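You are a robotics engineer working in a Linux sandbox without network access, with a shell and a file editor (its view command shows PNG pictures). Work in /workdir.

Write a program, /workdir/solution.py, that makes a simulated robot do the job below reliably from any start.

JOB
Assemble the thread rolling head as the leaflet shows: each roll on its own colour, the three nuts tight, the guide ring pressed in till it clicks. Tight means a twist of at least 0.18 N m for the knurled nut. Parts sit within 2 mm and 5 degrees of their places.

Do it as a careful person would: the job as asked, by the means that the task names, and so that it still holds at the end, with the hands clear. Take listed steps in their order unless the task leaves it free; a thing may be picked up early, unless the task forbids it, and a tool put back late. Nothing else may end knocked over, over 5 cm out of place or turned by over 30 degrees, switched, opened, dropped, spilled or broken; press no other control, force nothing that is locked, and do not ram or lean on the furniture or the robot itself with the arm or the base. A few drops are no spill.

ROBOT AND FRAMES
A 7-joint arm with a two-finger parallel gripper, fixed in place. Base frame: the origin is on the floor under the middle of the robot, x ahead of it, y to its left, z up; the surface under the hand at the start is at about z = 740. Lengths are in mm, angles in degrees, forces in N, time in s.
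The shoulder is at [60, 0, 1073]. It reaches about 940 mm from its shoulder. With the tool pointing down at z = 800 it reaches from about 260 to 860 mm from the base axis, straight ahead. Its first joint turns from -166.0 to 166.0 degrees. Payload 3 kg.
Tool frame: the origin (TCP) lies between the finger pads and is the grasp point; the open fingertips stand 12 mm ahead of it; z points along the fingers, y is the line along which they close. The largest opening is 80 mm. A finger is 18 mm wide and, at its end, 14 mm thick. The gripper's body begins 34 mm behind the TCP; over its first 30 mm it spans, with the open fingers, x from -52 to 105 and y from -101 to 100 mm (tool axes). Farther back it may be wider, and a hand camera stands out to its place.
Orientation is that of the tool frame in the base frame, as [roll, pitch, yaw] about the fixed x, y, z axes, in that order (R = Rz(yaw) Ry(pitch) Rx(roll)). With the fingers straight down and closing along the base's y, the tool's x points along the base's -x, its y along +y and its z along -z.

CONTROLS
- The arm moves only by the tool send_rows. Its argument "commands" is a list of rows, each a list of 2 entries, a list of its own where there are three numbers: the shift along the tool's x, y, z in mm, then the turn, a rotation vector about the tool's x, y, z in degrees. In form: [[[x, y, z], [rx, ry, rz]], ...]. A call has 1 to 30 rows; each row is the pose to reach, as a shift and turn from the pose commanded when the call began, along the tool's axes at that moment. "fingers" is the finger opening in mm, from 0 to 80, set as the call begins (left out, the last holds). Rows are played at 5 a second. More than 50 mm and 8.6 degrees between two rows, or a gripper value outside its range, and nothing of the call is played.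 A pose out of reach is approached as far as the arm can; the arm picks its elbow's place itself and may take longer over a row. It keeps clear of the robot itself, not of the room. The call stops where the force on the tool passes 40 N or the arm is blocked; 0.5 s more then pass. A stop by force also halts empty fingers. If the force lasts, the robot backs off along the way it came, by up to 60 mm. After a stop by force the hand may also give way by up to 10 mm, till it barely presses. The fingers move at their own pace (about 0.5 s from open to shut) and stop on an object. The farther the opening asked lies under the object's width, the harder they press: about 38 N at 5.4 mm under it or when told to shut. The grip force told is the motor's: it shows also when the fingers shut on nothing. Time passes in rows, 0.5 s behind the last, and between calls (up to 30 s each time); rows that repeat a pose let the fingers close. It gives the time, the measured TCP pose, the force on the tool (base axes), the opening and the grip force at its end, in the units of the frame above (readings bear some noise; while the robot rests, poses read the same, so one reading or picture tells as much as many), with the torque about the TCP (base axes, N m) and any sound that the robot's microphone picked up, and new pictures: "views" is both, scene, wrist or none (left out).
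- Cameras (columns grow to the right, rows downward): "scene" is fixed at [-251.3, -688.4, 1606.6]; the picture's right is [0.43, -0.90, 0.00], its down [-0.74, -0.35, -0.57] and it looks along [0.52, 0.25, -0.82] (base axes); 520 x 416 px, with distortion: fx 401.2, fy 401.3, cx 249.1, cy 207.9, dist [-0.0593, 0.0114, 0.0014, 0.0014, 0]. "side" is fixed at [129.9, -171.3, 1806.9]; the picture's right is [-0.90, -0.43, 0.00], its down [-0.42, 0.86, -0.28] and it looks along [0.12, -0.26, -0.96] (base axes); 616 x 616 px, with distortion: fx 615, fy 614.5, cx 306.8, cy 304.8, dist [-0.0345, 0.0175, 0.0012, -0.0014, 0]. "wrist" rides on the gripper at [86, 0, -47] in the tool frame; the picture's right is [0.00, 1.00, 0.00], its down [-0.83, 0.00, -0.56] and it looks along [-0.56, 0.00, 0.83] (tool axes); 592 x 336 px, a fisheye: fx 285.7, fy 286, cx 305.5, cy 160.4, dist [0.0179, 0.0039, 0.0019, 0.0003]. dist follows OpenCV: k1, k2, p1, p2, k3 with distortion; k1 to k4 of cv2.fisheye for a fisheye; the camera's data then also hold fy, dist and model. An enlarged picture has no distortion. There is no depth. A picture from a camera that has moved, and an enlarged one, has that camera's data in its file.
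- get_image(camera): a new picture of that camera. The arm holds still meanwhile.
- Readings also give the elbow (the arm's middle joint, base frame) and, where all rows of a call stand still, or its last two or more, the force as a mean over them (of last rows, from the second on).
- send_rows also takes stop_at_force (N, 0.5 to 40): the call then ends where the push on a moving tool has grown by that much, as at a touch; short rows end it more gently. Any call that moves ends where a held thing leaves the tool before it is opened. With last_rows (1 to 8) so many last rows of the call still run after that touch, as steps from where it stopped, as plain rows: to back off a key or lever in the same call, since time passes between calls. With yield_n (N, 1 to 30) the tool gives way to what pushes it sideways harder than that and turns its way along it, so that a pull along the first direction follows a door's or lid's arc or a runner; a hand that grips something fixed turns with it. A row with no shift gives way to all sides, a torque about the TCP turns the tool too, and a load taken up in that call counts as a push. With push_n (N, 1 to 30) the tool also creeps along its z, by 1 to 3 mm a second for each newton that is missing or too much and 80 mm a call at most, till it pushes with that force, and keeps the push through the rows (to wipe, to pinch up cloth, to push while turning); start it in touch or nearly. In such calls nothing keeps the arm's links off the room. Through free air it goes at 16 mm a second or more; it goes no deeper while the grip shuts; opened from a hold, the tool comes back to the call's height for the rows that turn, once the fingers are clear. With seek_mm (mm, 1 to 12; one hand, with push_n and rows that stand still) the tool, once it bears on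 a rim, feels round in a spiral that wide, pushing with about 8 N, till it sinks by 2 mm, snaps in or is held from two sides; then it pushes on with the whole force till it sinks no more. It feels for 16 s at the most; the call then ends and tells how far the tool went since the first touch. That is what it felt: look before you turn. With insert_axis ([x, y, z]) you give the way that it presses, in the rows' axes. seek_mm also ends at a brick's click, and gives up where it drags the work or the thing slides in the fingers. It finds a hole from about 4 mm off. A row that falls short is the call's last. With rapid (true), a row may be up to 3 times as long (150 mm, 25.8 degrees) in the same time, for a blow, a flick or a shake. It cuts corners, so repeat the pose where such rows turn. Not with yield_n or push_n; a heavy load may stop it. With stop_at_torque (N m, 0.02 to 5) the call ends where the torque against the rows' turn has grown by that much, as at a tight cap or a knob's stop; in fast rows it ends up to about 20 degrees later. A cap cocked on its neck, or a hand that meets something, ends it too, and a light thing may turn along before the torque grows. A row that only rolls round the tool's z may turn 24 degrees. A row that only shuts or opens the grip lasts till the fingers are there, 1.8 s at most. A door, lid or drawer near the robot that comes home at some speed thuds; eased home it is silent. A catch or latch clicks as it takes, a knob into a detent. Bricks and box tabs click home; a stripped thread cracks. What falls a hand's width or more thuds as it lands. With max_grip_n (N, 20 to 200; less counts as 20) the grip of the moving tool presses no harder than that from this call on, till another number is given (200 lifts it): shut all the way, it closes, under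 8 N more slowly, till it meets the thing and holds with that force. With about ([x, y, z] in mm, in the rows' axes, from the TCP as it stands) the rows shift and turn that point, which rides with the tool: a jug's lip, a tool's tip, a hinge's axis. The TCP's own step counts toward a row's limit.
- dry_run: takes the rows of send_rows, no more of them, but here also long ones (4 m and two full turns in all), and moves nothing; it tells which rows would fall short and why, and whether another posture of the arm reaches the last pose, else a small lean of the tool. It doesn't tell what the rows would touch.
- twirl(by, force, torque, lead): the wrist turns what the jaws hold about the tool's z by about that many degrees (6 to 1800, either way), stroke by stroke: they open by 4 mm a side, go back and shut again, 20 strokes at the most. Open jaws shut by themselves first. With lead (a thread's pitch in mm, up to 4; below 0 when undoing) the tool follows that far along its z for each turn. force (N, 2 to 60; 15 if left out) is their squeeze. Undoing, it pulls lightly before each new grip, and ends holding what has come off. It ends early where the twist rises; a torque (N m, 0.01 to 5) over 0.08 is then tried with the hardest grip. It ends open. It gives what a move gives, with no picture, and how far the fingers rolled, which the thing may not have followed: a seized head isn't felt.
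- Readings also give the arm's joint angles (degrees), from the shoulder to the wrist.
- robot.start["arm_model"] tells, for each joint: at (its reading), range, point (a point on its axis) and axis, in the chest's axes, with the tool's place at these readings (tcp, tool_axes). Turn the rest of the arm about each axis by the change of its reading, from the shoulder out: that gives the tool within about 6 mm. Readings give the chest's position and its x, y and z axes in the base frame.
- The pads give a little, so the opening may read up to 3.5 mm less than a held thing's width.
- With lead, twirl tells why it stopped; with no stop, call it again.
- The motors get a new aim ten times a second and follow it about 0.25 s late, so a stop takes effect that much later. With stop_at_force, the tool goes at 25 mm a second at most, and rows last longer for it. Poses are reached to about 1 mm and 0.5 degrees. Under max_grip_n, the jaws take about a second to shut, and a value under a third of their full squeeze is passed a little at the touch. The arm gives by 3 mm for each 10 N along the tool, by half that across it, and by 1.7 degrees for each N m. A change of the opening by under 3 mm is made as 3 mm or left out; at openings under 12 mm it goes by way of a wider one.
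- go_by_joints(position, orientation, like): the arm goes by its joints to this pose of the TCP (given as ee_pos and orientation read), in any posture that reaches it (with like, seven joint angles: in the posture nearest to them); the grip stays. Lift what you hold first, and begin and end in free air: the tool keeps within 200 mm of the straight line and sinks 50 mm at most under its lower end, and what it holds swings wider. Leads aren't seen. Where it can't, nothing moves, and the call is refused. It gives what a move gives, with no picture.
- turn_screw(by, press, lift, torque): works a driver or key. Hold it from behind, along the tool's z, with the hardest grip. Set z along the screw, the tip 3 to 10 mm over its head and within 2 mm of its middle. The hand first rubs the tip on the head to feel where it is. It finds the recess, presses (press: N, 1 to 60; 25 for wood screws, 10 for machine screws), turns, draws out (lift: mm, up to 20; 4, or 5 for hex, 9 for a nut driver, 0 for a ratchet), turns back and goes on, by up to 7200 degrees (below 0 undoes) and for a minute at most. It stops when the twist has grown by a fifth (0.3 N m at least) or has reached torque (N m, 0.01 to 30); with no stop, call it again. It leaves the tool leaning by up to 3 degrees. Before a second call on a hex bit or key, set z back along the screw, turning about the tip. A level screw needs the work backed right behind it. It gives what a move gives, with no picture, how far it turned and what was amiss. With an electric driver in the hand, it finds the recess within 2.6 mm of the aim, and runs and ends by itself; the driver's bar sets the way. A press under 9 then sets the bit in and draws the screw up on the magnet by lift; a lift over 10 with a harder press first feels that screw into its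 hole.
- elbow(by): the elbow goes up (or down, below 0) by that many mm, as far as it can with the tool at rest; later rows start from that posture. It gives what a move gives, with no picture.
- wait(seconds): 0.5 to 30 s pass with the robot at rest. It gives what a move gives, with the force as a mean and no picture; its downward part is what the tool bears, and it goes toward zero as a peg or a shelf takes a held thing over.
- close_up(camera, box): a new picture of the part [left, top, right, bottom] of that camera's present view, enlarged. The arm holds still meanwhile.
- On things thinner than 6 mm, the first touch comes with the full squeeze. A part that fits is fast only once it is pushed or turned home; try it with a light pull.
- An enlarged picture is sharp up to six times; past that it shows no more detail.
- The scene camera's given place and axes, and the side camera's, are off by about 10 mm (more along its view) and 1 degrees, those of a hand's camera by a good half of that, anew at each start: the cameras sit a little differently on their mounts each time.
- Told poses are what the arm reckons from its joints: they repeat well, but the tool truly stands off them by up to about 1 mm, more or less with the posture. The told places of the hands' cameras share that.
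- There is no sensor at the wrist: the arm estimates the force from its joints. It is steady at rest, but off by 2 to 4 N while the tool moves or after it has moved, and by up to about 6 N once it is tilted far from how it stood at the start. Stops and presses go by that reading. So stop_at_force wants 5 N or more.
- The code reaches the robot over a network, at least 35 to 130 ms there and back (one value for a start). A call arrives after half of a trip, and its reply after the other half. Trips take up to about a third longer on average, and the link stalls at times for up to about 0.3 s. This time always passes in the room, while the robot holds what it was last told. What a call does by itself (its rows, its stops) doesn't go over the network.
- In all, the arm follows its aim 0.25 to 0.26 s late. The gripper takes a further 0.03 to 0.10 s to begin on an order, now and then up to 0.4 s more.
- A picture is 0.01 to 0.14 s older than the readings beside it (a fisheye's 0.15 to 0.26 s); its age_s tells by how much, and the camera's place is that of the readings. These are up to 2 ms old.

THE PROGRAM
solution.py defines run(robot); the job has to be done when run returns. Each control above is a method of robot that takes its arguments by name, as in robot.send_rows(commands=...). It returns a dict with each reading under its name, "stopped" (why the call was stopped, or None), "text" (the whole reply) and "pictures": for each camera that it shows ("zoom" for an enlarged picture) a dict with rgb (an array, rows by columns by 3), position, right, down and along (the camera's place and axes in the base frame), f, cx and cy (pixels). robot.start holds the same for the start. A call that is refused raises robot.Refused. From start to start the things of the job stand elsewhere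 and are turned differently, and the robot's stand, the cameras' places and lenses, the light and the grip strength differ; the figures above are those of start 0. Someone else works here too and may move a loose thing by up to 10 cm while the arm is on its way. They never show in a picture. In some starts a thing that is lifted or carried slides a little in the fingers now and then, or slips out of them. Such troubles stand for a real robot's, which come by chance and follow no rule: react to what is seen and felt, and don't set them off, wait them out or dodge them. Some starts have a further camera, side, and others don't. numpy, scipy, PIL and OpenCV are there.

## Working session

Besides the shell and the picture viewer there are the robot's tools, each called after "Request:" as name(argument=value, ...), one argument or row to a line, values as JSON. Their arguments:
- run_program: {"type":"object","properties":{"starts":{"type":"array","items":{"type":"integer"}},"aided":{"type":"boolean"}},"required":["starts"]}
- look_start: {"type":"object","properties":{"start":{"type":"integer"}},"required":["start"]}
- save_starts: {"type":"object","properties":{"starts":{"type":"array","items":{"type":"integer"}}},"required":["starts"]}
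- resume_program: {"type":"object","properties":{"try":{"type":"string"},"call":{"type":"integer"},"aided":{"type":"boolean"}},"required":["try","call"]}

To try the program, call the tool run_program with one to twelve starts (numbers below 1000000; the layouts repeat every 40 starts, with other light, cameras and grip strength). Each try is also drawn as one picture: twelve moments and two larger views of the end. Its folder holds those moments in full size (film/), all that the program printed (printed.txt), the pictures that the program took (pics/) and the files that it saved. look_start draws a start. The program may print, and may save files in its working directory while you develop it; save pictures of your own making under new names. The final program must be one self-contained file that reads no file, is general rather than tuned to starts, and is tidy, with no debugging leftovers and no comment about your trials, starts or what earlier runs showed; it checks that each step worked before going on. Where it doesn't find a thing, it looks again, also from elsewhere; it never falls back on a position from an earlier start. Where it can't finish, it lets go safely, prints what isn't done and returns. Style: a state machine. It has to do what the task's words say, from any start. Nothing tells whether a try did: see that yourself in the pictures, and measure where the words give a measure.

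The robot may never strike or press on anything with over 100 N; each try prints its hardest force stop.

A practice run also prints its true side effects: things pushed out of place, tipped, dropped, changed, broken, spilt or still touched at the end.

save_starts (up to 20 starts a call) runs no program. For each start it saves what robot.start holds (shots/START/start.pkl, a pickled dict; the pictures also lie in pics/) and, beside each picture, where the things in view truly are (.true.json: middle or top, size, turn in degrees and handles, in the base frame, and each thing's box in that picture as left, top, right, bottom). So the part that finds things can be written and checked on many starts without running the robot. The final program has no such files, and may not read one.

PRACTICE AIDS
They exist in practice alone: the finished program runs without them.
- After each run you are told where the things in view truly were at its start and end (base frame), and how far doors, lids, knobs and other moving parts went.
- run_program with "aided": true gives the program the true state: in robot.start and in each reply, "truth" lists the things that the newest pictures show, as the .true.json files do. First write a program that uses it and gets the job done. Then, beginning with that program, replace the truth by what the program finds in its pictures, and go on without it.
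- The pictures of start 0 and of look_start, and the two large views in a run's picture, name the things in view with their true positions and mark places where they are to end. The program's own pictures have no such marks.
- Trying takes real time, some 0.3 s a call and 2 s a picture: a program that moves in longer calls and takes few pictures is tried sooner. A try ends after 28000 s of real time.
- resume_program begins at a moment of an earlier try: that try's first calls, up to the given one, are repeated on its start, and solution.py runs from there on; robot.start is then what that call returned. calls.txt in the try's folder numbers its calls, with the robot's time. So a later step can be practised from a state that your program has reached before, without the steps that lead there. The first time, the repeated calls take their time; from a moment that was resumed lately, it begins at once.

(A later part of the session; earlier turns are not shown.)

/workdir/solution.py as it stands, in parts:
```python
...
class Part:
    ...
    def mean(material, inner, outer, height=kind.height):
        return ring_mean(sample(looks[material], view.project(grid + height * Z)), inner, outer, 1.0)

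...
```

View /workdir/mont_035.png

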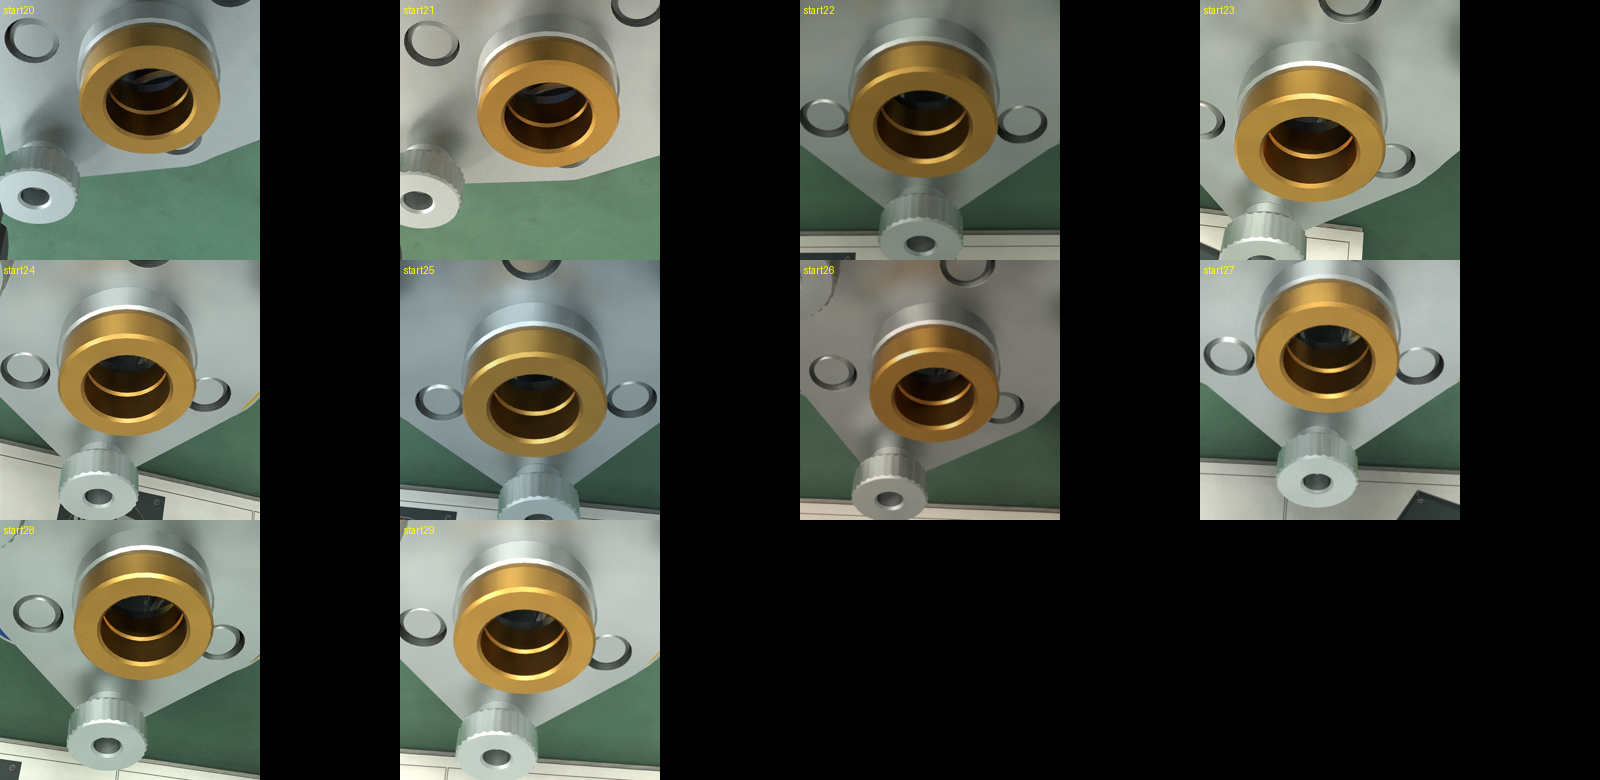

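```bash
cd /workdir; cat > chk35.py <<'E'
import numpy as np
# true end positions reported for the ten tries: spindles, bushes, red, blue, yellow, sleeves, nuts
D={
20:([(515,357),(555,317),(500,302)],[(500,302),(515,357),(555,316)],(500,302),(555,316),(515,357),[(560,362),(536,275),(473,339)],[(537,275),(473,339),(560,362)]),
21:([(500,373),(555,388),(515,428)],[(500,373),(555,388),(515,428)],(500,373),(556,388),(515,428),[(537,345),(560,432),(473,409)],[(537,346),(473,409),(560,433)]),
22:([(555,246),(500,231),(515,287)],[(514,287),(500,231),(555,246)],(500,231),(556,246),(515,287),[(473,268),(537,205),(561,291)],[(473,268),(537,204),(560,291)]),
23:([(464,337),(520,352),(479,393)],[(479,393),(465,338),(520,353)],(465,338),(520,353),(480,392),[(502,310),(525,398),(438,375)],[(438,374),(501,310),(525,397)]),
24:([(555,317),(500,302),(515,357)],[(500,303),(556,317),(515,358)],(499,303),(556,317),(515,358),[(560,363),(473,339),(537,276)],[(537,275),(560,362),(473,339)]),
25:([(516,-162),(467,-190),(516,-218)],[(516,-218),(467,-190),(516,-162)],(467,-190),(516,-218),(516,-162),[(474,-144),(474,-235),(553,-190)],[(474,-235),(474,-145),(552,-190)]),
26:([(515,428),(555,387),(500,373)],[(500,373),(515,428),(555,387)],(500,374),(555,388),(515,428),[(473,409),(560,433),(537,346)],[(473,409),(560,433),(537,346)]),
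27:([(585,357),(571,302),(626,317)],[(585,357),(571,302),(626,317)],(570,302),(626,317),(586,357),[(543,339),(608,275),(631,362)],[(544,339),(607,275),(631,362)]),
28:([(464,267),(479,322),(520,282)],[(520,282),(465,267),(479,322)],(465,267),(520,282),(480,323),[(437,303),(501,240),(525,327)],[(525,327),(438,303),(501,240)]),
29:([(515,357),(555,317),(500,302)],[(555,317),(500,302),(514,357)],(500,302),(554,316),(514,357),[(560,361),(474,339),(537,275)],[(560,362),(473,339),(537,275)]),
}
for s,(sp,bu,r,b,y,sl,nu) in D.items():
    nu=np.array(nu,float); c=nu.mean(0)
    seats=c-(nu-c)*33/52
    e=lambda P,Q:max(np.linalg.norm(Q-np.array(p),axis=1).min() for p in P)
    ang=lambda p:round(np.degrees(np.arctan2(p[1]-c[1],p[0]-c[0]))%360)
    print(s,'spindle %.1f bush %.1f roll %.1f sleeve %.1f'%(e(sp,seats),e(bu,seats),e([r,b,y],seats),e(sl,nu)),'R,B,Y at',ang(r),ang(b),ang(y))
E
python3 chk35.py; grep -v -E "^[0-9]+ [0-9.]+ s [a-z_]+$" runs/035_start25/calls.txt | head; sed -n 1255,1330p solution.py; sed -n 1640,1852p solution.py
```

```text
20 spindle 0.4 bush 0.7 roll 0.7 sleeve 1.0 R,B,Y at 225 344 105
21 spindle 0.5 bush 0.5 roll 0.8 sleeve 1.0 R,B,Y at 225 346 105
22 spindle 0.8 bush 1.0 roll 0.8 sleeve 1.0 R,B,Y at 225 346 104
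23 spindle 1.0 bush 1.4 roll 1.4 sleeve 1.0 R,B,Y at 224 347 104
24 spindle 0.4 bush 0.9 roll 1.4 sleeve 1.0 R,B,Y at 223 346 104
25 spindle 0.7 bush 0.7 roll 0.7 sleeve 1.0 R,B,Y at 180 300 60
26 spindle 0.8 bush 0.8 roll 1.5 sleeve 0.0 R,B,Y at 223 346 105
27 spindle 0.8 bush 0.8 roll 0.5 sleeve 1.0 R,B,Y at 224 345 104
28 spindle 0.8 bush 0.8 roll 1.3 sleeve 1.0 R,B,Y at 225 346 104
29 spindle 0.4 bush 0.7 roll 1.4 sleeve 1.0 R,B,Y at 225 343 106
        ways = [Grasp(part, heading) for heading in HEADINGS]
    ideal = 0 if part.upright else RIGHTING_LEAN
    for bank in (0, 6, -6, 12, -12, 18, -18)[:3 if part.kind is PLATE else None]:
        for lean in sorted(LEANS, key=lambda lean: abs(lean - ideal)):
            detour = (8 if part.upright else 25) * bool(lean != ideal or bank) + abs(lean - ideal) / 3 + abs(bank)
            if part.lying and part.tilt - lean - STEEPEST_LEAN > part.kind.steady_tilt:
                detour += 15
            yield from (replace(way, lean=lean, bank=bank, cost=way.cost + detour)
                        for way in ways if -100 <= way.heading <= 190)


class Assembly:
    """The state machine: each state is a method that gives the next state, or None at the end."""

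    def __init__(self, robot):
        self.robot = robot
        self.arm = Arm(robot)
        self.overviews = self.overview_pictures()
        self.body = self.bench = None
        self.steps = leaflet_steps(np.eye(4))
        self.doubts = []        # places at which a part could not be taken
        self.part = None        # the part that the hand is after, or holds
        self.held = None        # its frame in the tool's, while it is held
        self.grasp = None       # the way to take it
        self.opening = 80.0
        self.yaw = self.short = 0   # see plan_fit
        self.begin_step()

    def begin_step(self):
        self.patience = PATIENCE
        self.setbacks = 0
        self.placed = False     # whether the part was felt to go into its place
        self.thread = NUT.rest  # how far a nut still stands over its seat
        self.tight = False

    @property
    def step(self):
        return self.steps[0]

    def run(self):
        state = self.find_head
        while state:
            self.patience -= 1
            try:
                state = state() if self.patience > 0 else self.give_up()
            except (Trouble, ValueError, self.robot.Refused) as trouble:
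                print(f"{state.__name__}: {trouble}")
                self.setbacks += 1
                self.patience -= 4
                state = self.recover if self.steps else self.give_up
        if self.steps:
            print("Not done; still to be fitted:", ", ".join(step.kind.name for step in self.steps))
        else:
            print("The head is assembled.")

    # ------------------------------------------------------------ getting about

    def travel(self, goal, **options):
        """Goes to the goal over the top of everything on the bench."""
        def waypoint(tool, z):
            radius = apart(tool[:3, 3], SHOULDER)
            inward = polar(np.clip(radius, 360, 740) - radius, azimuth(tool[:3, 3]))
            return shifted(at_height(tool, max(z, tool[2, 3])), inward)

        if self.held is None:
            self.arm.unwind()
        for z in BENCH_Z + CRUISE_HEIGHT + np.arange(0, 150, 30):
            route = [at_height(self.arm.aim, max(z, self.arm.aim[2, 3])), waypoint(self.arm.aim, z),
                     waypoint(goal, z), at_height(goal, max(z, goal[2, 3]))]
            poses = [tool for leg in zip(route, route[1:]) for tool in between(*leg)]
            if not self.bench or min(self.bench.leaflet_gap(apply(tool, HAND)).min() for tool in poses) > 15:
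                break
        self.arm.move(*route, goal, **options)

    def convey(self, goal):
        """Takes the held part to the goal: low over the bench and not across the head, where the way is clear."""
    def seated_tool(self, yaw):
        """The tool pose at which the held part sits in its place, turned there by yaw."""
        return self.step.seat @ pose(np.zeros(3), turn(Z, yaw)) @ np.linalg.inv(self.held)

    def plan_fit(self):
        """Chooses the turn of the part in its place, and how far short of it the fingers have to let go."""
        kind, favourite = self.part.kind, FAVOURITES[self.setbacks % len(FAVOURITES)]
        best = -np.inf
        for yaw in range(0, 360, 120 if kind is PLATE else 5):
            tool = self.seated_tool(yaw)
            heading = heading_of(tool)
            if not (-100 <= heading <= 190 and reachable(tool)):
                continue
            for short in range(0, 20, 2):
                fingers, hand = self.bench.room(shifted(tool, short * Z), kind.width + 5)
                merit = min(fingers, 6) + min(hand, 15) / 3 - short - abs(heading - favourite) / 60
                if kind is PLATE or fingers > 1 and hand > 5:
                    if merit > best:
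                        best, self.yaw, self.short = merit, yaw, short
                    break
        if best == -np.inf:
            raise Trouble(f"there is no room to fit the {kind.name}")

    def over_seat(self, height, heading):
        """The upright hand over the part's place, at this height over the body's face."""
        return hand_pose(np.r_[self.step.seat[:2, 3], self.body[2, 3] + height], heading)

    def over_mouth(self, gap):
        return shifted(self.seated_tool(self.yaw), (self.step.mouth + gap - self.step.seat[2, 3]) * Z)

    def carry(self):
        self.plan_fit()
        self.convey(self.over_mouth(self.body[2, 3] + STUD_LENGTH + 25 - self.step.mouth))
        return self.align

    def measure_hold(self):
        """Looks how the part lies in the fingers now."""
        arm, kind = self.arm, self.part.kind
        if not self.holding():
            raise Trouble(f"the {kind.name} has slipped out")
        frame = arm.tool @ self.held
        edges = Edges(arm.look(frame[:3, 3], 165 if kind is PLATE else 100 if kind.radius > 15 else 75))
        match, found = edges.fit_held(kind, frame, arm.tool)
        if match < 0.2:
            raise Trouble(f"the {kind.name} is not seen in the fingers")
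        self.held = np.linalg.inv(arm.tool) @ found

    def align(self):
        self.measure_hold()
        self.plan_fit()
        self.arm.move(self.over_mouth(15), self.over_mouth(3))
        return self.insert

    def insert(self):
        """Lowers the part into its place, feeling for the way in where it stops short."""
        arm, kind = self.arm, self.part.kind
        stop = self.seated_tool(self.yaw)[2, 3] + self.short + kind.rest
        arm.clicked = False
        arm.lower(arm.tool[2, 3] - stop + (0 if self.short else 1.5), 8)
        if self.holding() and arm.tool[2, 3] - stop > 1.5:
            arm.feel_in(4, 10)
        if self.holding() and arm.tool[2, 3] > (stop + self.over_mouth(0)[2, 3]) / 2:
            raise Trouble(f"the {kind.name} does not go in")
        self.placed, self.held = self.holding() and arm.tool[2, 3] - stop < 1.6, None
        arm.release(kind.width + 4)
        return self.tighten if kind is NUT else self.withdraw

    def withdraw(self):
        self.arm.move(at_height(self.arm.aim, self.body[2, 3] + 100))
        return self.press if self.step.kind is RING and not self.arm.clicked else self.check

    def regrip_nut(self, height):
        """Takes the nut anew, at this height over its seat, with the wrist wound back for a stroke."""
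        arm = self.arm
        place = apply(self.step.seat, (height + NUT.height - NUT.grip_depth + FINGERTIP) * Z)
        stopped = arm.play(3 * [arm.aim] + [hand_pose(place, heading_of(arm.aim))], fingers=NUT.width + 8)
        if stopped or arm.roll(heading_of(arm.aim) - STROKE[0] - 8, 23) or arm.roll(8, 8):
            raise Trouble("the hand met something at the nut")
        arm.fingers(0)
        if not arm.grips(NUT.width):
            raise Trouble("the nut is not on its stud")

    def turn_nut(self, degrees, pace, **options):
        """Turns the nut, following its thread; gives the reason for a stop and the angle turned."""
        before = heading_of(self.arm.aim)
        stopped = self.arm.roll(degrees, pace, np.clip(self.thread, 0, THREAD_PITCH * degrees / 360), **options)
        turned = before - heading_of(self.arm.aim)
        self.thread -= THREAD_PITCH * turned / 360
        return stopped, turned

    def tighten(self):
        """Runs the nut down; it is tight once the twist is met at once and the fingers have slipped on it."""
        stroke = STROKE[0] - STROKE[1]
        while self.thread > -3:
            self.regrip_nut(max(self.thread, 0))
            if self.thread > 0.5 + THREAD_PITCH * stroke / 360:
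                self.turn_nut(stroke, 23, stop_at_torque=1.5 * TIGHT_TWIST)
            else:
                stopped, turned = self.turn_nut(stroke - FIRM_TURN, 8, stop_at_torque=TIGHT_TWIST)
                _, slipped = self.turn_nut(FIRM_TURN, 3)
                self.tight = bool(stopped) and turned < 45 and slipped > FIRM_TURN / 2 and self.thread < 0
                if self.tight:
                    self.arm.fingers(NUT.width + 8)
                    return self.withdraw
            self.patience -= 1
            if self.patience < 0:
                break
        raise Trouble("the nut does not get tight")

    def press(self):
        """Presses the ring home with the fingertips, harder and harder until it clicks."""
        arm = self.arm
        over = apply(self.step.seat, (RING.height + FINGERTIP + 14) * Z)
        arm.move(hand_pose(over, heading_of(arm.aim)), fingers=16)
        if not arm.lower(17, 7, 1.5):
            raise Trouble("the ring is not in the plate")
        contact = arm.aim
        for squeeze in np.arange(6, 24, 1.5):
            stopped = arm.play([halfway(arm.aim, shifted(contact, -squeeze * Z), share) for share in (0.33, 0.67, 1)])
            if stopped or arm.clicked or np.linalg.norm(arm.reply["force"]) > 36:
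                break
        arm.move(shifted(contact, 10 * Z), at_height(contact, self.body[2, 3] + 100))
        arm.fingers(60)
        if not arm.clicked:
            raise Trouble("the ring does not click")
        return self.check

    def height_in_place(self):
        """How far the part stands over its seat, or None where it is not seen there."""
        kind, seat = self.step.kind, self.step.seat
        view = self.arm.look(apply(seat, kind.height * Z), 130 if kind is PLATE else 70)
        self.bench.hide_above(view, seat[2, 3] + kind.height)
        match, found = Edges(view).fit_seated(kind, seat)
        return found[2, 3] - seat[2, 3] if match > 0.4 else None

    def check(self):
        """Looks whether the part is in its place, from a second side if need be."""
        arm, step = self.arm, self.step
        height = self.height_in_place()
        if height is None or abs(height) > 2.5:
            arm.move(self.over_seat(115, 110 if heading_of(arm.aim) < 50 else -10), fingers=80)
            height = self.height_in_place()
        if height is None and not self.placed:
            print(f"check: the {step.kind.name} is not in its place")
            self.thread = NUT.rest
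            return self.search
        height = height or 0.0
        self.part = Part(step.kind, shifted(step.seat, height * Z))
        if step.kind is RING and not arm.clicked:
            return self.press
        if step.kind is NUT and (height > 2.5 or not self.tight):
            self.thread = max(self.thread, min(height, NUT.rest))
            return self.resume_nut
        if height > 2.5:
            print(f"check: the {step.kind.name} stands {height:.0f} mm too high")
            self.placed = False
            self.bench.enter(self.part)
            return self.approach
        self.bench.fitted.append(Part(step.kind, step.seat))
        self.steps.pop(0)
        self.begin_step()
        return self.choose if self.steps else self.finish

    def resume_nut(self):
        """Goes back to a nut that stands on its stud but is not yet tight."""
        arm = self.arm
        grasp = Grasp(Part(NUT, shifted(self.step.seat, max(self.thread, 0) * Z)), heading_of(arm.aim))
        arm.move(shifted(grasp.tool, 15 * Z), fingers=NUT.width + 8)
        if arm.lower(15, 10, 4):
            raise Trouble("the fingers met something")
        return self.tighten

    # ------------------------------------------------------------ setbacks and endings

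    def let_go(self):
        """Opens the fingers a little if they are shut, and rises clear."""
        if self.arm.shut:
            self.arm.fingers(self.arm.width + 8)
        self.held = None
        self.rise()

    def recover(self):
        """Gets the hand clear after a setback and decides how to go on."""
        if self.bench is None:
            return self.find_head
        if self.holding():
            self.rise()
            self.arm.unwind()
            return self.carry if self.ready_to_fit() and self.setbacks % 2 else self.relay
        at_seat = apart(self.arm.tool[:3, 3], self.step.seat[:3, 3]) < 25
        self.let_go()
        if self.part in self.bench.loose:
            self.doubts.append(self.part.middle)
            self.bench.forget(self.part)
        if at_seat:
            self.travel(self.over_seat(100, heading_of(self.arm.aim)), fingers=60)
            return self.check
        return self.search

    def give_up(self):
        """Puts down what the hand holds and gets it clear."""
        with suppress(Trouble, self.robot.Refused):
            if self.holding():
                self.set_down()
        with suppress(Trouble, self.robot.Refused):
            self.let_go()

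    def finish(self):
        self.rise()


def run(robot):
    Assembly(robot).run()
```

View /workdir/runs/035_start25/film.png

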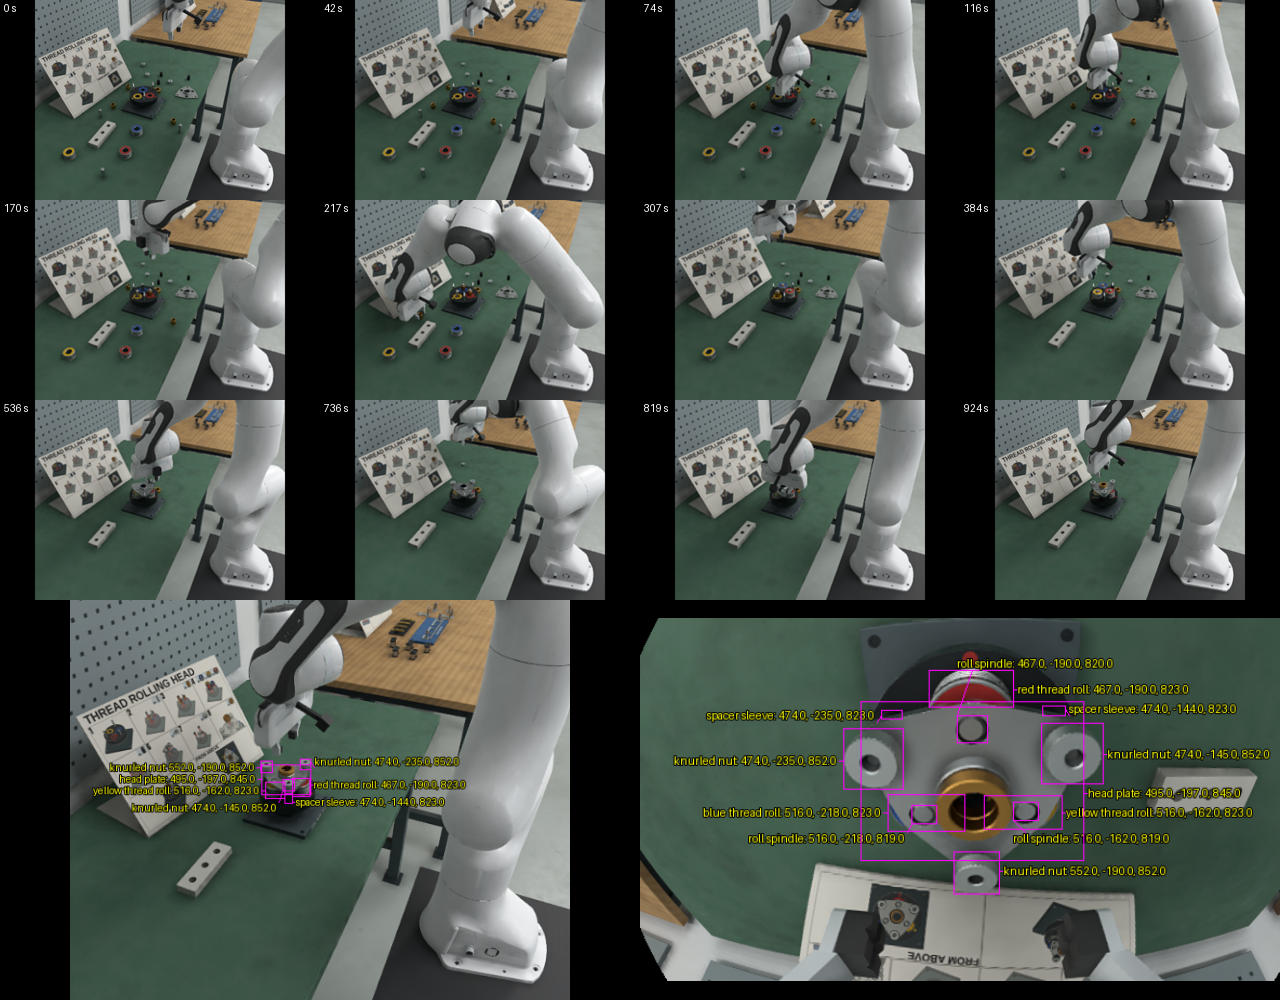

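Request:
run_program(
  starts=[30,31,32,33,34,35,36,37,38,39],
  aided=false,
)

```text
start 30: the program ran to its end; ended at 851 s after 454 calls; force stops 0; side effects: none; picture: runs/036_start30/film.png
truly, at the start (base frame, mm): roll spindle middle [478.0, 548.0, 763.0], turned 28.0 degrees; bronze bush middle [348.0, 503.0, 753.0], turned 144.0 degrees; red thread roll middle [151.0, 665.0, 753.0], turned -36.0 degrees; spacer sleeve middle [586.0, 375.0, 753.0], turned -100.0 degrees; roll spindle middle [85.0, 574.0, 763.0], turned -134.0 degrees; bronze bush middle [360.0, 341.0, 753.0], turned -121.0 degrees; yellow thread roll middle [265.0, 530.0, 753.0], turned -90.0 degrees; spacer sleeve middle [519.0, 504.0, 753.0], turned 118.0 degrees; roll spindle middle [410.0, 515.0, 763.0], turned 152.0 degrees; bronze bush middle [159.0, 377.0, 753.0], turned 70.0 degrees; blue thread roll middle [305.0, 311.0, 753.0], turned -40.0 degrees; spacer sleeve middle [532.0, 60.0, 753.0], turned 78.0 degrees; head plate middle [534.0, 200.0, 748.0], turned -118.0 degrees; knurled nut middle [774.0, 358.0, 748.0], turned 105.0 degrees; knurled nut middle [602.0, 296.0, 748.0], turned -145.0 degrees; knurled nut middle [637.0, 107.0, 748.0], turned -84.0 degrees
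truly, at the end (base frame, mm): roll spindle middle [484.0, 387.0, 819.0], turned -32.0 degrees; bronze bush middle [484.0, 388.0, 823.0], turned -149.0 degrees; red thread roll middle [429.0, 373.0, 823.0], turned -54.0 degrees; spacer sleeve middle [490.0, 433.0, 823.0], turned 140.0 degrees; roll spindle middle [444.0, 428.0, 819.0], turned -174.0 degrees; bronze bush middle [429.0, 373.0, 823.0], turned -82.0 degrees; yellow thread roll middle [444.0, 428.0, 823.0], turned -100.0 degrees; spacer sleeve middle [466.0, 345.0, 823.0], turned 24.0 degrees; roll spindle middle [429.0, 373.0, 819.0], turned -107.0 degrees; bronze bush middle [444.0, 428.0, 823.0], turned 15.0 degrees; blue thread roll middle [484.0, 387.0, 823.0], turned -65.0 degrees; spacer sleeve middle [402.0, 410.0, 823.0], turned 36.0 degrees; head plate middle [459.0, 403.0, 845.0], turned -45.0 degrees; knurled nut middle [489.0, 433.0, 852.0], turned 76.0 degrees; knurled nut middle [466.0, 346.0, 852.0], turned -135.0 degrees; knurled nut middle [402.0, 409.0, 852.0], turned -108.0 degrees
The head is assembled.

start 31: the program ran to its end; ended at 1070 s after 556 calls; force stops 0; side effects: none; picture: runs/036_start31/film.png
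truly, at the start (base frame, mm): roll spindle middle [475.0, -12.0, 763.0], turned -37.0 degrees; bronze bush middle [416.0, -322.0, 753.0], turned -144.0 degrees; red thread roll middle [350.0, -70.0, 753.0], turned -107.0 degrees; spacer sleeve middle [365.0, -131.0, 753.0], turned -108.0 degrees; roll spindle middle [309.0, 161.0, 763.0], turned -177.0 degrees; bronze bush middle [368.0, -10.0, 753.0], turned -35.0 degrees; yellow thread roll middle [389.0, 218.0, 753.0], turned 114.0 degrees; spacer sleeve middle [339.0, -473.0, 753.0], turned -63.0 degrees; roll spindle middle [325.0, 243.0, 763.0], turned -178.0 degrees; bronze bush middle [520.0, 171.0, 753.0], turned 9.0 degrees; blue thread roll middle [365.0, 58.0, 753.0], turned -120.0 degrees; spacer sleeve middle [517.0, -484.0, 753.0], turned 91.0 degrees; head plate middle [538.0, -344.0, 748.0], turned -102.0 degrees; knurled nut middle [325.0, -365.0, 748.0], turned 32.0 degrees; knurled nut middle [459.0, -482.0, 748.0], turned -157.0 degrees; knurled nut middle [636.0, -431.0, 748.0], turned 107.0 degrees
truly, at the end (base frame, mm): roll spindle middle [467.0, -190.0, 820.0], turned -82.0 degrees; bronze bush middle [467.0, -190.0, 823.0], turned 135.0 degrees; red thread roll middle [468.0, -190.0, 823.0], turned -173.0 degrees; spacer sleeve middle [474.0, -235.0, 823.0], turned -42.0 degrees; roll spindle middle [517.0, -218.0, 820.0], turned 102.0 degrees; bronze bush middle [517.0, -218.0, 823.0], turned -69.0 degrees; yellow thread roll middle [517.0, -161.0, 823.0], turned 92.0 degrees; spacer sleeve middle [474.0, -144.0, 823.0], turned -23.0 degrees; roll spindle middle [517.0, -161.0, 820.0], turned 122.0 degrees; bronze bush middle [517.0, -161.0, 823.0], turned -36.0 degrees; blue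 thread roll middle [516.0, -218.0, 823.0], turned -158.0 degrees; spacer sleeve middle [552.0, -190.0, 823.0], turned 116.0 degrees; head plate middle [495.0, -197.0, 845.0], turned 150.0 degrees; knurled nut middle [474.0, -235.0, 852.0], turned 46.0 degrees; knurled nut middle [474.0, -145.0, 852.0], turned -168.0 degrees; knurled nut middle [552.0, -190.0, 852.0], turned 98.0 degrees
carry: stopped in row 18: the held thing left the tool; the commanded pose is now the measured one
approach: the spacer sleeve is not where it was
carry: stopped in row 4: the held thing left the tool; the commanded pose is now the measured one
The head is assembled.

start 32: the program ran to its end; ended at 827 s after 442 calls; force stops 0; side effects: none; picture: runs/036_start32/film.png
truly, at the start (base frame, mm): roll spindle middle [490.0, 656.0, 763.0], turned 53.0 degrees; bronze bush middle [131.0, 377.0, 753.0], turned 133.0 degrees; red thread roll middle [124.0, 627.0, 753.0], turned 148.0 degrees; spacer sleeve middle [501.0, 16.0, 753.0], turned 162.0 degrees; roll spindle middle [458.0, 476.0, 763.0], turned 98.0 degrees; bronze bush middle [435.0, 157.0, 753.0], turned 155.0 degrees; yellow thread roll middle [161.0, 482.0, 753.0], turned 72.0 degrees; spacer sleeve middle [804.0, 113.0, 753.0], turned -39.0 degrees; roll spindle middle [245.0, 533.0, 763.0], turned -3.0 degrees; bronze bush middle [301.0, 477.0, 753.0], turned -117.0 degrees; blue thread roll middle [277.0, 290.0, 753.0], turned 44.0 degrees; spacer sleeve middle [689.0, -76.0, 753.0], turned -30.0 degrees; head plate middle [653.0, 189.0, 748.0], turned -55.0 degrees; knurled nut middle [511.0, 69.0, 748.0], turned -18.0 degrees; knurled nut middle [615.0, 26.0, 748.0], turned 155.0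 degrees; knurled nut middle [609.0, 309.0, 748.0], turned -21.0 degrees
truly, at the end (base frame, mm): roll spindle middle [444.0, 357.0, 819.0], turned 119.0 degrees; bronze bush middle [444.0, 357.0, 823.0], turned 74.0 degrees; red thread roll middle [430.0, 302.0, 823.0], turned 123.0 degrees; spacer sleeve middle [466.0, 276.0, 823.0], turned -114.0 degrees; roll spindle middle [429.0, 302.0, 819.0], turned 118.0 degrees; bronze bush middle [429.0, 302.0, 823.0], turned -139.0 degrees; yellow thread roll middle [444.0, 357.0, 823.0], turned 54.0 degrees; spacer sleeve middle [489.0, 363.0, 823.0], turned -24.0 degrees; roll spindle middle [485.0, 317.0, 819.0], turned -43.0 degrees; bronze bush middle [485.0, 317.0, 823.0], turned -151.0 degrees; blue thread roll middle [485.0, 317.0, 823.0], turned 30.0 degrees; spacer sleeve middle [402.0, 338.0, 823.0], turned -59.0 degrees; head plate middle [459.0, 332.0, 845.0], turned -45.0 degrees; knurled nut middle [489.0, 362.0, 852.0], turned -21.0 degrees; knurled nut middle [402.0, 339.0, 852.0], turned 137.0 degrees; knurled nut middle [466.0, 275.0, 852.0], turned -140.0 degrees
The head is assembled.

start 33: the program ran to its end; ended at 1044 s after 544 calls; force stops 0; side effects: none; picture: runs/036_start33/film.png
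truly, at the start (base frame, mm): roll spindle middle [309.0, 566.0, 763.0], turned -22.0 degrees; bronze bush middle [490.0, 74.0, 753.0], turned 160.0 degrees; red thread roll middle [451.0, 639.0, 753.0], turned -50.0 degrees; spacer sleeve middle [594.0, -96.0, 753.0], turned 108.0 degrees; roll spindle middle [387.0, 285.0, 763.0], turned 116.0 degrees; bronze bush middle [415.0, 372.0, 753.0], turned 131.0 degrees; yellow thread roll middle [234.0, 332.0, 753.0], turned -41.0 degrees; spacer sleeve middle [621.0, 334.0, 753.0], turned 141.0 degrees; roll spindle middle [306.0, 265.0, 763.0], turned -103.0 degrees; bronze bush middle [493.0, 512.0, 753.0], turned -47.0 degrees; blue thread roll middle [511.0, 436.0, 753.0], turned -53.0 degrees; spacer sleeve middle [357.0, 175.0, 753.0], turned 91.0 degrees; head plate middle [754.0, 140.0, 748.0], turned -148.0 degrees; knurled nut middle [778.0, -73.0, 748.0], turned 86.0 degrees; knurled nut middle [701.0, -33.0, 748.0], turned -142.0 degrees; knurled nut middle [609.0, 378.0, 748.0], turned 50.0 degrees
truly, at the end (base frame, mm): roll spindle middle [515.0, 286.0, 820.0], turned -56.0 degrees; bronze bush middle [555.0, 246.0, 823.0], turned 34.0 degrees; red thread roll middle [500.0, 231.0, 823.0], turned 26.0 degrees; spacer sleeve middle [473.0, 268.0, 823.0], turned -97.0 degrees; roll spindle middle [500.0, 231.0, 819.0], turned 141.0 degrees; bronze bush middle [500.0, 231.0, 823.0], turned 126.0 degrees; yellow thread roll middle [514.0, 285.0, 823.0], turned -4.0 degrees; spacer sleeve middle [537.0, 205.0, 823.0], turned 178.0 degrees; roll spindle middle [555.0, 246.0, 820.0], turned -123.0 degrees; bronze bush middle [514.0, 286.0, 823.0], turned -64.0 degrees; blue thread roll middle [556.0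, 246.0, 823.0], turned -73.0 degrees; spacer sleeve middle [560.0, 291.0, 823.0], turned 87.0 degrees; head plate middle [525.0, 247.0, 845.0], turned -165.0 degrees; knurled nut middle [473.0, 268.0, 852.0], turned 73.0 degrees; knurled nut middle [560.0, 291.0, 852.0], turned -142.0 degrees; knurled nut middle [537.0, 204.0, 852.0], turned 56.0 degrees
carry: stopped in row 5: the held thing left the tool; the commanded pose is now the measured one
carry: stopped in row 13: the held thing left the tool; the commanded pose is now the measured one
carry: stopped in row 9: the held thing left the tool; the commanded pose is now the measured one
grip: the fingers do not hold the yellow thread roll
The head is assembled.

start 34: the program ran to its end; ended at 1363 s after 685 calls; force stops 1, the hardest at 40 N; side effects: none; picture: runs/036_start34/film.png
truly, at the start (base frame, mm): roll spindle middle [509.0, 579.0, 763.0], turned -37.0 degrees; bronze bush middle [677.0, 222.0, 753.0], turned 129.0 degrees; red thread roll middle [355.0, 727.0, 753.0], turned -135.0 degrees; spacer sleeve middle [739.0, 316.0, 753.0], turned 143.0 degrees; roll spindle middle [223.0, 413.0, 763.0], turned 98.0 degrees; bronze bush middle [257.0, 575.0, 753.0], turned 102.0 degrees; yellow thread roll middle [376.0, 407.0, 753.0], turned -26.0 degrees; spacer sleeve middle [884.0, 120.0, 753.0], turned -7.0 degrees; roll spindle middle [306.0, 440.0, 763.0], turned 113.0 degrees; bronze bush middle [499.0, 490.0, 753.0], turned -116.0 degrees; blue thread roll middle [350.0, 313.0, 753.0], turned 89.0 degrees; spacer sleeve middle [642.0, 270.0, 753.0], turned 174.0 degrees; head plate middle [649.0, 62.0, 748.0], turned -137.0 degrees; knurled nut middle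 [520.0, 216.0, 748.0], turned 174.0 degrees; knurled nut middle [810.0, -27.0, 748.0], turned -78.0 degrees; knurled nut middle [858.0, 218.0, 748.0], turned 160.0 degrees
truly, at the end (base frame, mm): roll spindle middle [535.0, 338.0, 819.0], turned -52.0 degrees; bronze bush middle [535.0, 338.0, 823.0], turned 110.0 degrees; red thread roll middle [535.0, 338.0, 823.0], turned -142.0 degrees; spacer sleeve middle [595.0, 398.0, 823.0], turned 152.0 degrees; roll spindle middle [550.0, 393.0, 819.0], turned -155.0 degrees; bronze bush middle [550.0, 393.0, 823.0], turned -177.0 degrees; yellow thread roll middle [550.0, 393.0, 823.0], turned -16.0 degrees; spacer sleeve middle [509.0, 374.0, 823.0], turned -59.0 degrees; roll spindle middle [590.0, 352.0, 819.0], turned 89.0 degrees; bronze bush middle [590.0, 352.0, 823.0], turned -5.0 degrees; blue thread roll middle [590.0, 352.0, 823.0], turned 69.0 degrees; spacer sleeve middle [573.0, 311.0, 823.0], turned 126.0 degrees; head plate middle [560.0, 352.0, 845.0], turned -165.0 degrees; knurled nut middle [572.0, 310.0, 852.0], turned 158.0 degrees; knurled nut middle [508.0, 374.0, 852.0], turned -87.0 degrees; knurled nut middle [595.0, 397.0, 852.0], turned 131.0 degrees
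carry: stopped in row 4: the held thing left the tool; the commanded pose is now the measured one
relay: stopped in row 3: the held thing left the tool; the commanded pose is now the measured one
carry: stopped in row 4: the held thing left the tool; the commanded pose is now the measured one
carry: stopped in row 4: the held thing left the tool; the commanded pose is now the measured one
approach: the bronze bush is not where it was
carry: stopped in row 17: the held thing left the tool; the commanded pose is now the measured one
carry: stopped in row 9: the held thing left the tool; the commanded pose is now the measured one
The head is assembled.

start 35: the program ran to its end; ended at 940 s after 502 calls; force stops 0; side effects: none; picture: runs/036_start35/film.png
truly, at the start (base frame, mm): roll spindle middle [397.0, 15.0, 763.0], turned -177.0 degrees; bronze bush middle [720.0, -146.0, 753.0], turned 168.0 degrees; red thread roll middle [481.0, -43.0, 753.0], turned 97.0 degrees; spacer sleeve middle [434.0, -173.0, 753.0], turned -46.0 degrees; roll spindle middle [641.0, -87.0, 763.0], turned 12.0 degrees; bronze bush middle [670.0, -219.0, 753.0], turned 156.0 degrees; yellow thread roll middle [362.0, 74.0, 753.0], turned -97.0 degrees; spacer sleeve middle [433.0, -219.0, 753.0], turned 41.0 degrees; roll spindle middle [559.0, -70.0, 763.0], turned -98.0 degrees; bronze bush middle [412.0, -115.0, 753.0], turned 106.0 degrees; blue thread roll middle [411.0, -280.0, 753.0], turned -149.0 degrees; spacer sleeve middle [358.0, -218.0, 753.0], turned 103.0 degrees; head plate middle [643.0, -445.0, 748.0], turned 82.0 degrees; knurled nut middle [482.0, -449.0, 748.0], turned -110.0 degrees; knurled nut middle [656.0, -310.0, 748.0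], turned 123.0 degrees; knurled nut middle [513.0, -513.0, 748.0], turned 168.0 degrees
truly, at the end (base frame, mm): roll spindle middle [567.0, -161.0, 820.0], turned 163.0 degrees; bronze bush middle [567.0, -161.0, 823.0], turned -172.0 degrees; red thread roll middle [518.0, -190.0, 823.0], turned 87.0 degrees; spacer sleeve middle [524.0, -235.0, 823.0], turned -1.0 degrees; roll spindle middle [566.0, -219.0, 820.0], turned 107.0 degrees; bronze bush middle [517.0, -190.0, 823.0], turned -107.0 degrees; yellow thread roll middle [567.0, -161.0, 823.0], turned -118.0 degrees; spacer sleeve middle [603.0, -190.0, 823.0], turned -18.0 degrees; roll spindle middle [517.0, -190.0, 820.0], turned -33.0 degrees; bronze bush middle [566.0, -219.0, 823.0], turned 107.0 degrees; blue thread roll middle [566.0, -218.0, 823.0], turned -144.0 degrees; spacer sleeve middle [524.0, -145.0, 823.0], turned 58.0 degrees; head plate middle [546.0, -197.0, 845.0], turned 150.0 degrees; knurled nut middle [602.0, -190.0, 852.0], turned -112.0 degrees; knurled nut middle [524.0, -235.0, 852.0], turned 118.0 degrees; knurled nut middle [524.0, -145.0, 852.0], turned 161.0 degrees
The head is assembled.

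start 36: the program ran to its end; ended at 987 s after 523 calls; force stops 0; side effects: none; picture: runs/036_start36/film.png
truly, at the start (base frame, mm): roll spindle middle [694.0, 240.0, 763.0], turned -176.0 degrees; bronze bush middle [383.0, 11.0, 753.0], turned 38.0 degrees; red thread roll middle [722.0, 372.0, 753.0], turned 96.0 degrees; spacer sleeve middle [536.0, 67.0, 753.0], turned 62.0 degrees; roll spindle middle [704.0, -32.0, 763.0], turned -125.0 degrees; bronze bush middle [415.0, 137.0, 753.0], turned -6.0 degrees; yellow thread roll middle [476.0, 123.0, 753.0], turned 69.0 degrees; spacer sleeve middle [358.0, -34.0, 753.0], turned -36.0 degrees; roll spindle middle [399.0, -46.0, 763.0], turned -24.0 degrees; bronze bush middle [430.0, 5.0, 753.0], turned 150.0 degrees; blue thread roll middle [643.0, 82.0, 753.0], turned 173.0 degrees; spacer sleeve middle [558.0, -148.0, 753.0], turned 173.0 degrees; head plate middle [676.0, -472.0, 748.0], turned 39.0 degrees; knurled nut middle [667.0, -222.0, 748.0], turned 67.0 degrees; knurled nut middle [844.0, -272.0, 748.0], turned 138.0 degrees; knurled nut middle [421.0, -367.0, 748.0], turned 88.0 degrees
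truly, at the end (base frame, mm): roll spindle middle [566.0, -11.0, 819.0], turned 165.0 degrees; bronze bush middle [567.0, -68.0, 823.0], turned 18.0 degrees; red thread roll middle [517.0, -41.0, 823.0], turned 86.0 degrees; spacer sleeve middle [523.0, -85.0, 823.0], turned -148.0 degrees; roll spindle middle [567.0, -68.0, 819.0], turned -160.0 degrees; bronze bush middle [566.0, -11.0, 823.0], turned 178.0 degrees; yellow thread roll middle [567.0, -12.0, 823.0], turned 54.0 degrees; spacer sleeve middle [524.0, 5.0, 823.0], turned -132.0 degrees; roll spindle middle [517.0, -40.0, 820.0], turned -18.0 degrees; bronze bush middle [517.0, -40.0, 823.0], turned -125.0 degrees; blue thread roll middle [567.0, -68.0, 823.0], turned 168.0 degrees; spacer sleeve middle [602.0, -40.0, 823.0], turned 60.0 degrees; head plate middle [545.0, -32.0, 845.0], turned 30.0 degrees; knurled nut middle [524.0, -85.0, 852.0], turned 45.0 degrees; knurled nut middle [524.0, 5.0, 852.0], turned 30.0 degrees; knurled nut middle [602.0, -40.0, 852.0], turned 87.0 degrees
carry: stopped in row 12: the held thing left the tool; the commanded pose is now the measured one
The head is assembled.

start 37: the program ran to its end; ended at 875 s after 457 calls; force stops 0; side effects: none; picture: runs/036_start37/film.png
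truly, at the start (base frame, mm): roll spindle middle [438.0, 22.0, 763.0], turned 131.0 degrees; bronze bush middle [479.0, 128.0, 753.0], turned -121.0 degrees; red thread roll middle [634.0, 189.0, 753.0], turned -86.0 degrees; spacer sleeve middle [327.0, -469.0, 753.0], turned 173.0 degrees; roll spindle middle [340.0, 182.0, 763.0], turned -146.0 degrees; bronze bush middle [478.0, 52.0, 753.0], turned -97.0 degrees; yellow thread roll middle [416.0, 151.0, 753.0], turned -53.0 degrees; spacer sleeve middle [357.0, 26.0, 753.0], turned 66.0 degrees; roll spindle middle [303.0, -29.0, 763.0], turned 96.0 degrees; bronze bush middle [471.0, 244.0, 753.0], turned -177.0 degrees; blue thread roll middle [329.0, -152.0, 753.0], turned 66.0 degrees; spacer sleeve middle [425.0, -299.0, 753.0], turned 141.0 degrees; head plate middle [597.0, -329.0, 748.0], turned -77.0 degrees; knurled nut middle [330.0, -247.0, 748.0], turned -38.0 degrees; knurled nut middle [529.0, -440.0, 748.0], turned -62.0 degrees; knurled nut middle [415.0, -407.0, 748.0], turned -165.0 degrees
truly, at the end (base frame, mm): roll spindle middle [467.0, -140.0, 819.0], turned 150.0 degrees; bronze bush middle [517.0, -169.0, 823.0], turned -156.0 degrees; red thread roll middle [467.0, -139.0, 823.0], turned -87.0 degrees; spacer sleeve middle [475.0, -95.0, 823.0], turned 153.0 degrees; roll spindle middle [517.0, -111.0, 820.0], turned 169.0 degrees; bronze bush middle [467.0, -140.0, 823.0], turned 173.0 degrees; yellow thread roll middle [517.0, -111.0, 823.0], turned -9.0 degrees; spacer sleeve middle [552.0, -140.0, 823.0], turned 22.0 degrees; roll spindle middle [517.0, -168.0, 820.0], turned 64.0 degrees; bronze bush middle [517.0, -111.0, 823.0], turned 129.0 degrees; blue thread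 roll middle [517.0, -169.0, 823.0], turned 93.0 degrees; spacer sleeve middle [474.0, -185.0, 823.0], turned 2.0 degrees; head plate middle [509.0, -139.0, 845.0], turned -90.0 degrees; knurled nut middle [474.0, -185.0, 852.0], turned -35.0 degrees; knurled nut middle [474.0, -95.0, 852.0], turned -75.0 degrees; knurled nut middle [552.0, -140.0, 852.0], turned -158.0 degrees
The head is assembled.

start 38: the program ran to its end; ended at 1048 s after 503 calls; force stops 0; side effects: none; picture: runs/036_start38/film.png
truly, at the start (base frame, mm): roll spindle middle [397.0, 377.0, 763.0], turned -3.0 degrees; bronze bush middle [180.0, 456.0, 753.0], turned 36.0 degrees; red thread roll middle [377.0, 140.0, 753.0], turned 14.0 degrees; spacer sleeve middle [531.0, -19.0, 753.0], turned 65.0 degrees; roll spindle middle [438.0, 418.0, 763.0], turned 71.0 degrees; bronze bush middle [390.0, 218.0, 753.0], turned -17.0 degrees; yellow thread roll middle [252.0, 243.0, 753.0], turned 14.0 degrees; spacer sleeve middle [554.0, 94.0, 753.0], turned 82.0 degrees; roll spindle middle [116.0, 510.0, 763.0], turned 13.0 degrees; bronze bush middle [427.0, 193.0, 753.0], turned 148.0 degrees; blue thread roll middle [309.0, 309.0, 753.0], turned -6.0 degrees; spacer sleeve middle [667.0, -65.0, 753.0], turned 62.0 degrees; head plate middle [660.0, 138.0, 748.0], turned -14.0 degrees; knurled nut middle [856.0, 338.0, 748.0], turned -120.0 degrees; knurled nut middle [768.0, 253.0, 748.0], turned -37.0 degrees; knurled nut middle [638.0, 283.0, 748.0], turned 160.0 degrees
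truly, at the end (base frame, mm): roll spindle middle [464.0, 267.0, 819.0], turned 92.0 degrees; bronze bush middle [479.0, 322.0, 823.0], turned -19.0 degrees; red thread roll middle [464.0, 267.0, 823.0], turned 55.0 degrees; spacer sleeve middle [525.0, 327.0, 823.0], turned 94.0 degrees; roll spindle middle [520.0, 282.0, 820.0], turned 156.0 degrees; bronze bush middle [520.0, 281.0, 823.0], turned 14.0 degrees; yellow thread roll middle [479.0, 322.0, 823.0], turned 4.0 degrees; spacer sleeve middle [501.0, 240.0, 823.0], turned 157.0 degrees; roll spindle middle [479.0, 322.0, 820.0], turned -32.0 degrees; bronze bush middle [464.0, 267.0, 823.0], turned -143.0 degrees; blue thread roll middle [520.0, 281.0, 823.0], turned 0.0 degrees; spacer sleeve middle [437.0, 303.0, 823.0], turned -148.0 degrees; head plate middle [494.0, 297.0, 845.0], turned -45.0 degrees; knurled nut middle [856.0, 338.0, 748.0], turned -120.0 degrees; knurled nut middle [525.0, 327.0, 852.0], turned -77.0 degrees; knurled nut middle [501.0, 240.0, 852.0], turned 14.0 degrees
approach: the bronze bush is not where it was
make_room: there is no room to take the knurled nut
make_room: there is no room to take the knurled nut
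make_room: there is no room to take the knurled nut
make_room: there is no room to take the knurled nut
make_room: there is no room to take the knurled nut
make_room: there is no room to take the knurled nut
make_room: there is no room to take the knurled nut
make_room: there is no room to take the knurled nut
make_room: there is no room to take the knurled nut
make_room: there is no room to take the knurled nut
make_room: there is no room to take the knurled nut
Not done; still to be fitted: knurled nut, guide ring

start 39: the program ran to its end; ended at 897 s after 462 calls; force stops 0; side effects: none; picture: runs/036_start39/film.png
truly, at the start (base frame, mm): roll spindle middle [211.0, 487.0, 763.0], turned -166.0 degrees; bronze bush middle [541.0, 472.0, 753.0], turned -46.0 degrees; red thread roll middle [349.0, 277.0, 753.0], turned 126.0 degrees; spacer sleeve middle [619.0, 405.0, 753.0], turned 126.0 degrees; roll spindle middle [372.0, 490.0, 763.0], turned 14.0 degrees; bronze bush middle [355.0, 365.0, 753.0], turned 85.0 degrees; yellow thread roll middle [149.0, 447.0, 753.0], turned -129.0 degrees; spacer sleeve middle [613.0, -3.0, 753.0], turned 175.0 degrees; roll spindle middle [455.0, 429.0, 763.0], turned -29.0 degrees; bronze bush middle [292.0, 651.0, 753.0], turned 152.0 degrees; blue thread roll middle [406.0, 175.0, 753.0], turned 82.0 degrees; spacer sleeve middle [596.0, -38.0, 753.0], turned 63.0 degrees; head plate middle [689.0, 248.0, 748.0], turned 67.0 degrees; knurled nut middle [485.0, 95.0, 748.0], turned 133.0 degrees; knurled nut middle [563.0, 48.0, 748.0], turned 27.0 degrees; knurled nut middle [626.0, 113.0, 748.0], turned 20.0 degrees
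truly, at the end (base frame, mm): roll spindle middle [515.0, 357.0, 820.0], turned 159.0 degrees; bronze bush middle [500.0, 302.0, 823.0], turned -160.0 degrees; red thread roll middle [501.0, 302.0, 823.0], turned 146.0 degrees; spacer sleeve middle [537.0, 275.0, 823.0], turned 16.0 degrees; roll spindle middle [555.0, 317.0, 819.0], turned -7.0 degrees; bronze bush middle [556.0, 317.0, 823.0], turned 99.0 degrees; yellow thread roll middle [515.0, 357.0, 823.0], turned -87.0 degrees; spacer sleeve middle [560.0, 362.0, 823.0], turned -161.0 degrees; roll spindle middle [500.0, 302.0, 819.0], turned 45.0 degrees; bronze bush middle [515.0, 357.0, 823.0], turned 101.0 degrees; blue thread roll middle [556.0, 317.0, 823.0], turned 82.0 degrees; spacer sleeve middle [473.0, 339.0, 823.0], turned -147.0 degrees; head plate middle [515.0, 328.0, 845.0], turned 75.0 degrees; knurled nut middle [537.0, 275.0, 852.0], turned 128.0 degrees; knurled nut middle [473.0, 339.0, 852.0], turned 10.0 degrees; knurled nut middle [560.0, 362.0, 852.0], turned 17.0 degrees
carry: stopped in row 9: the held thing left the tool; the commanded pose is now the measured one
The head is assembled.
```

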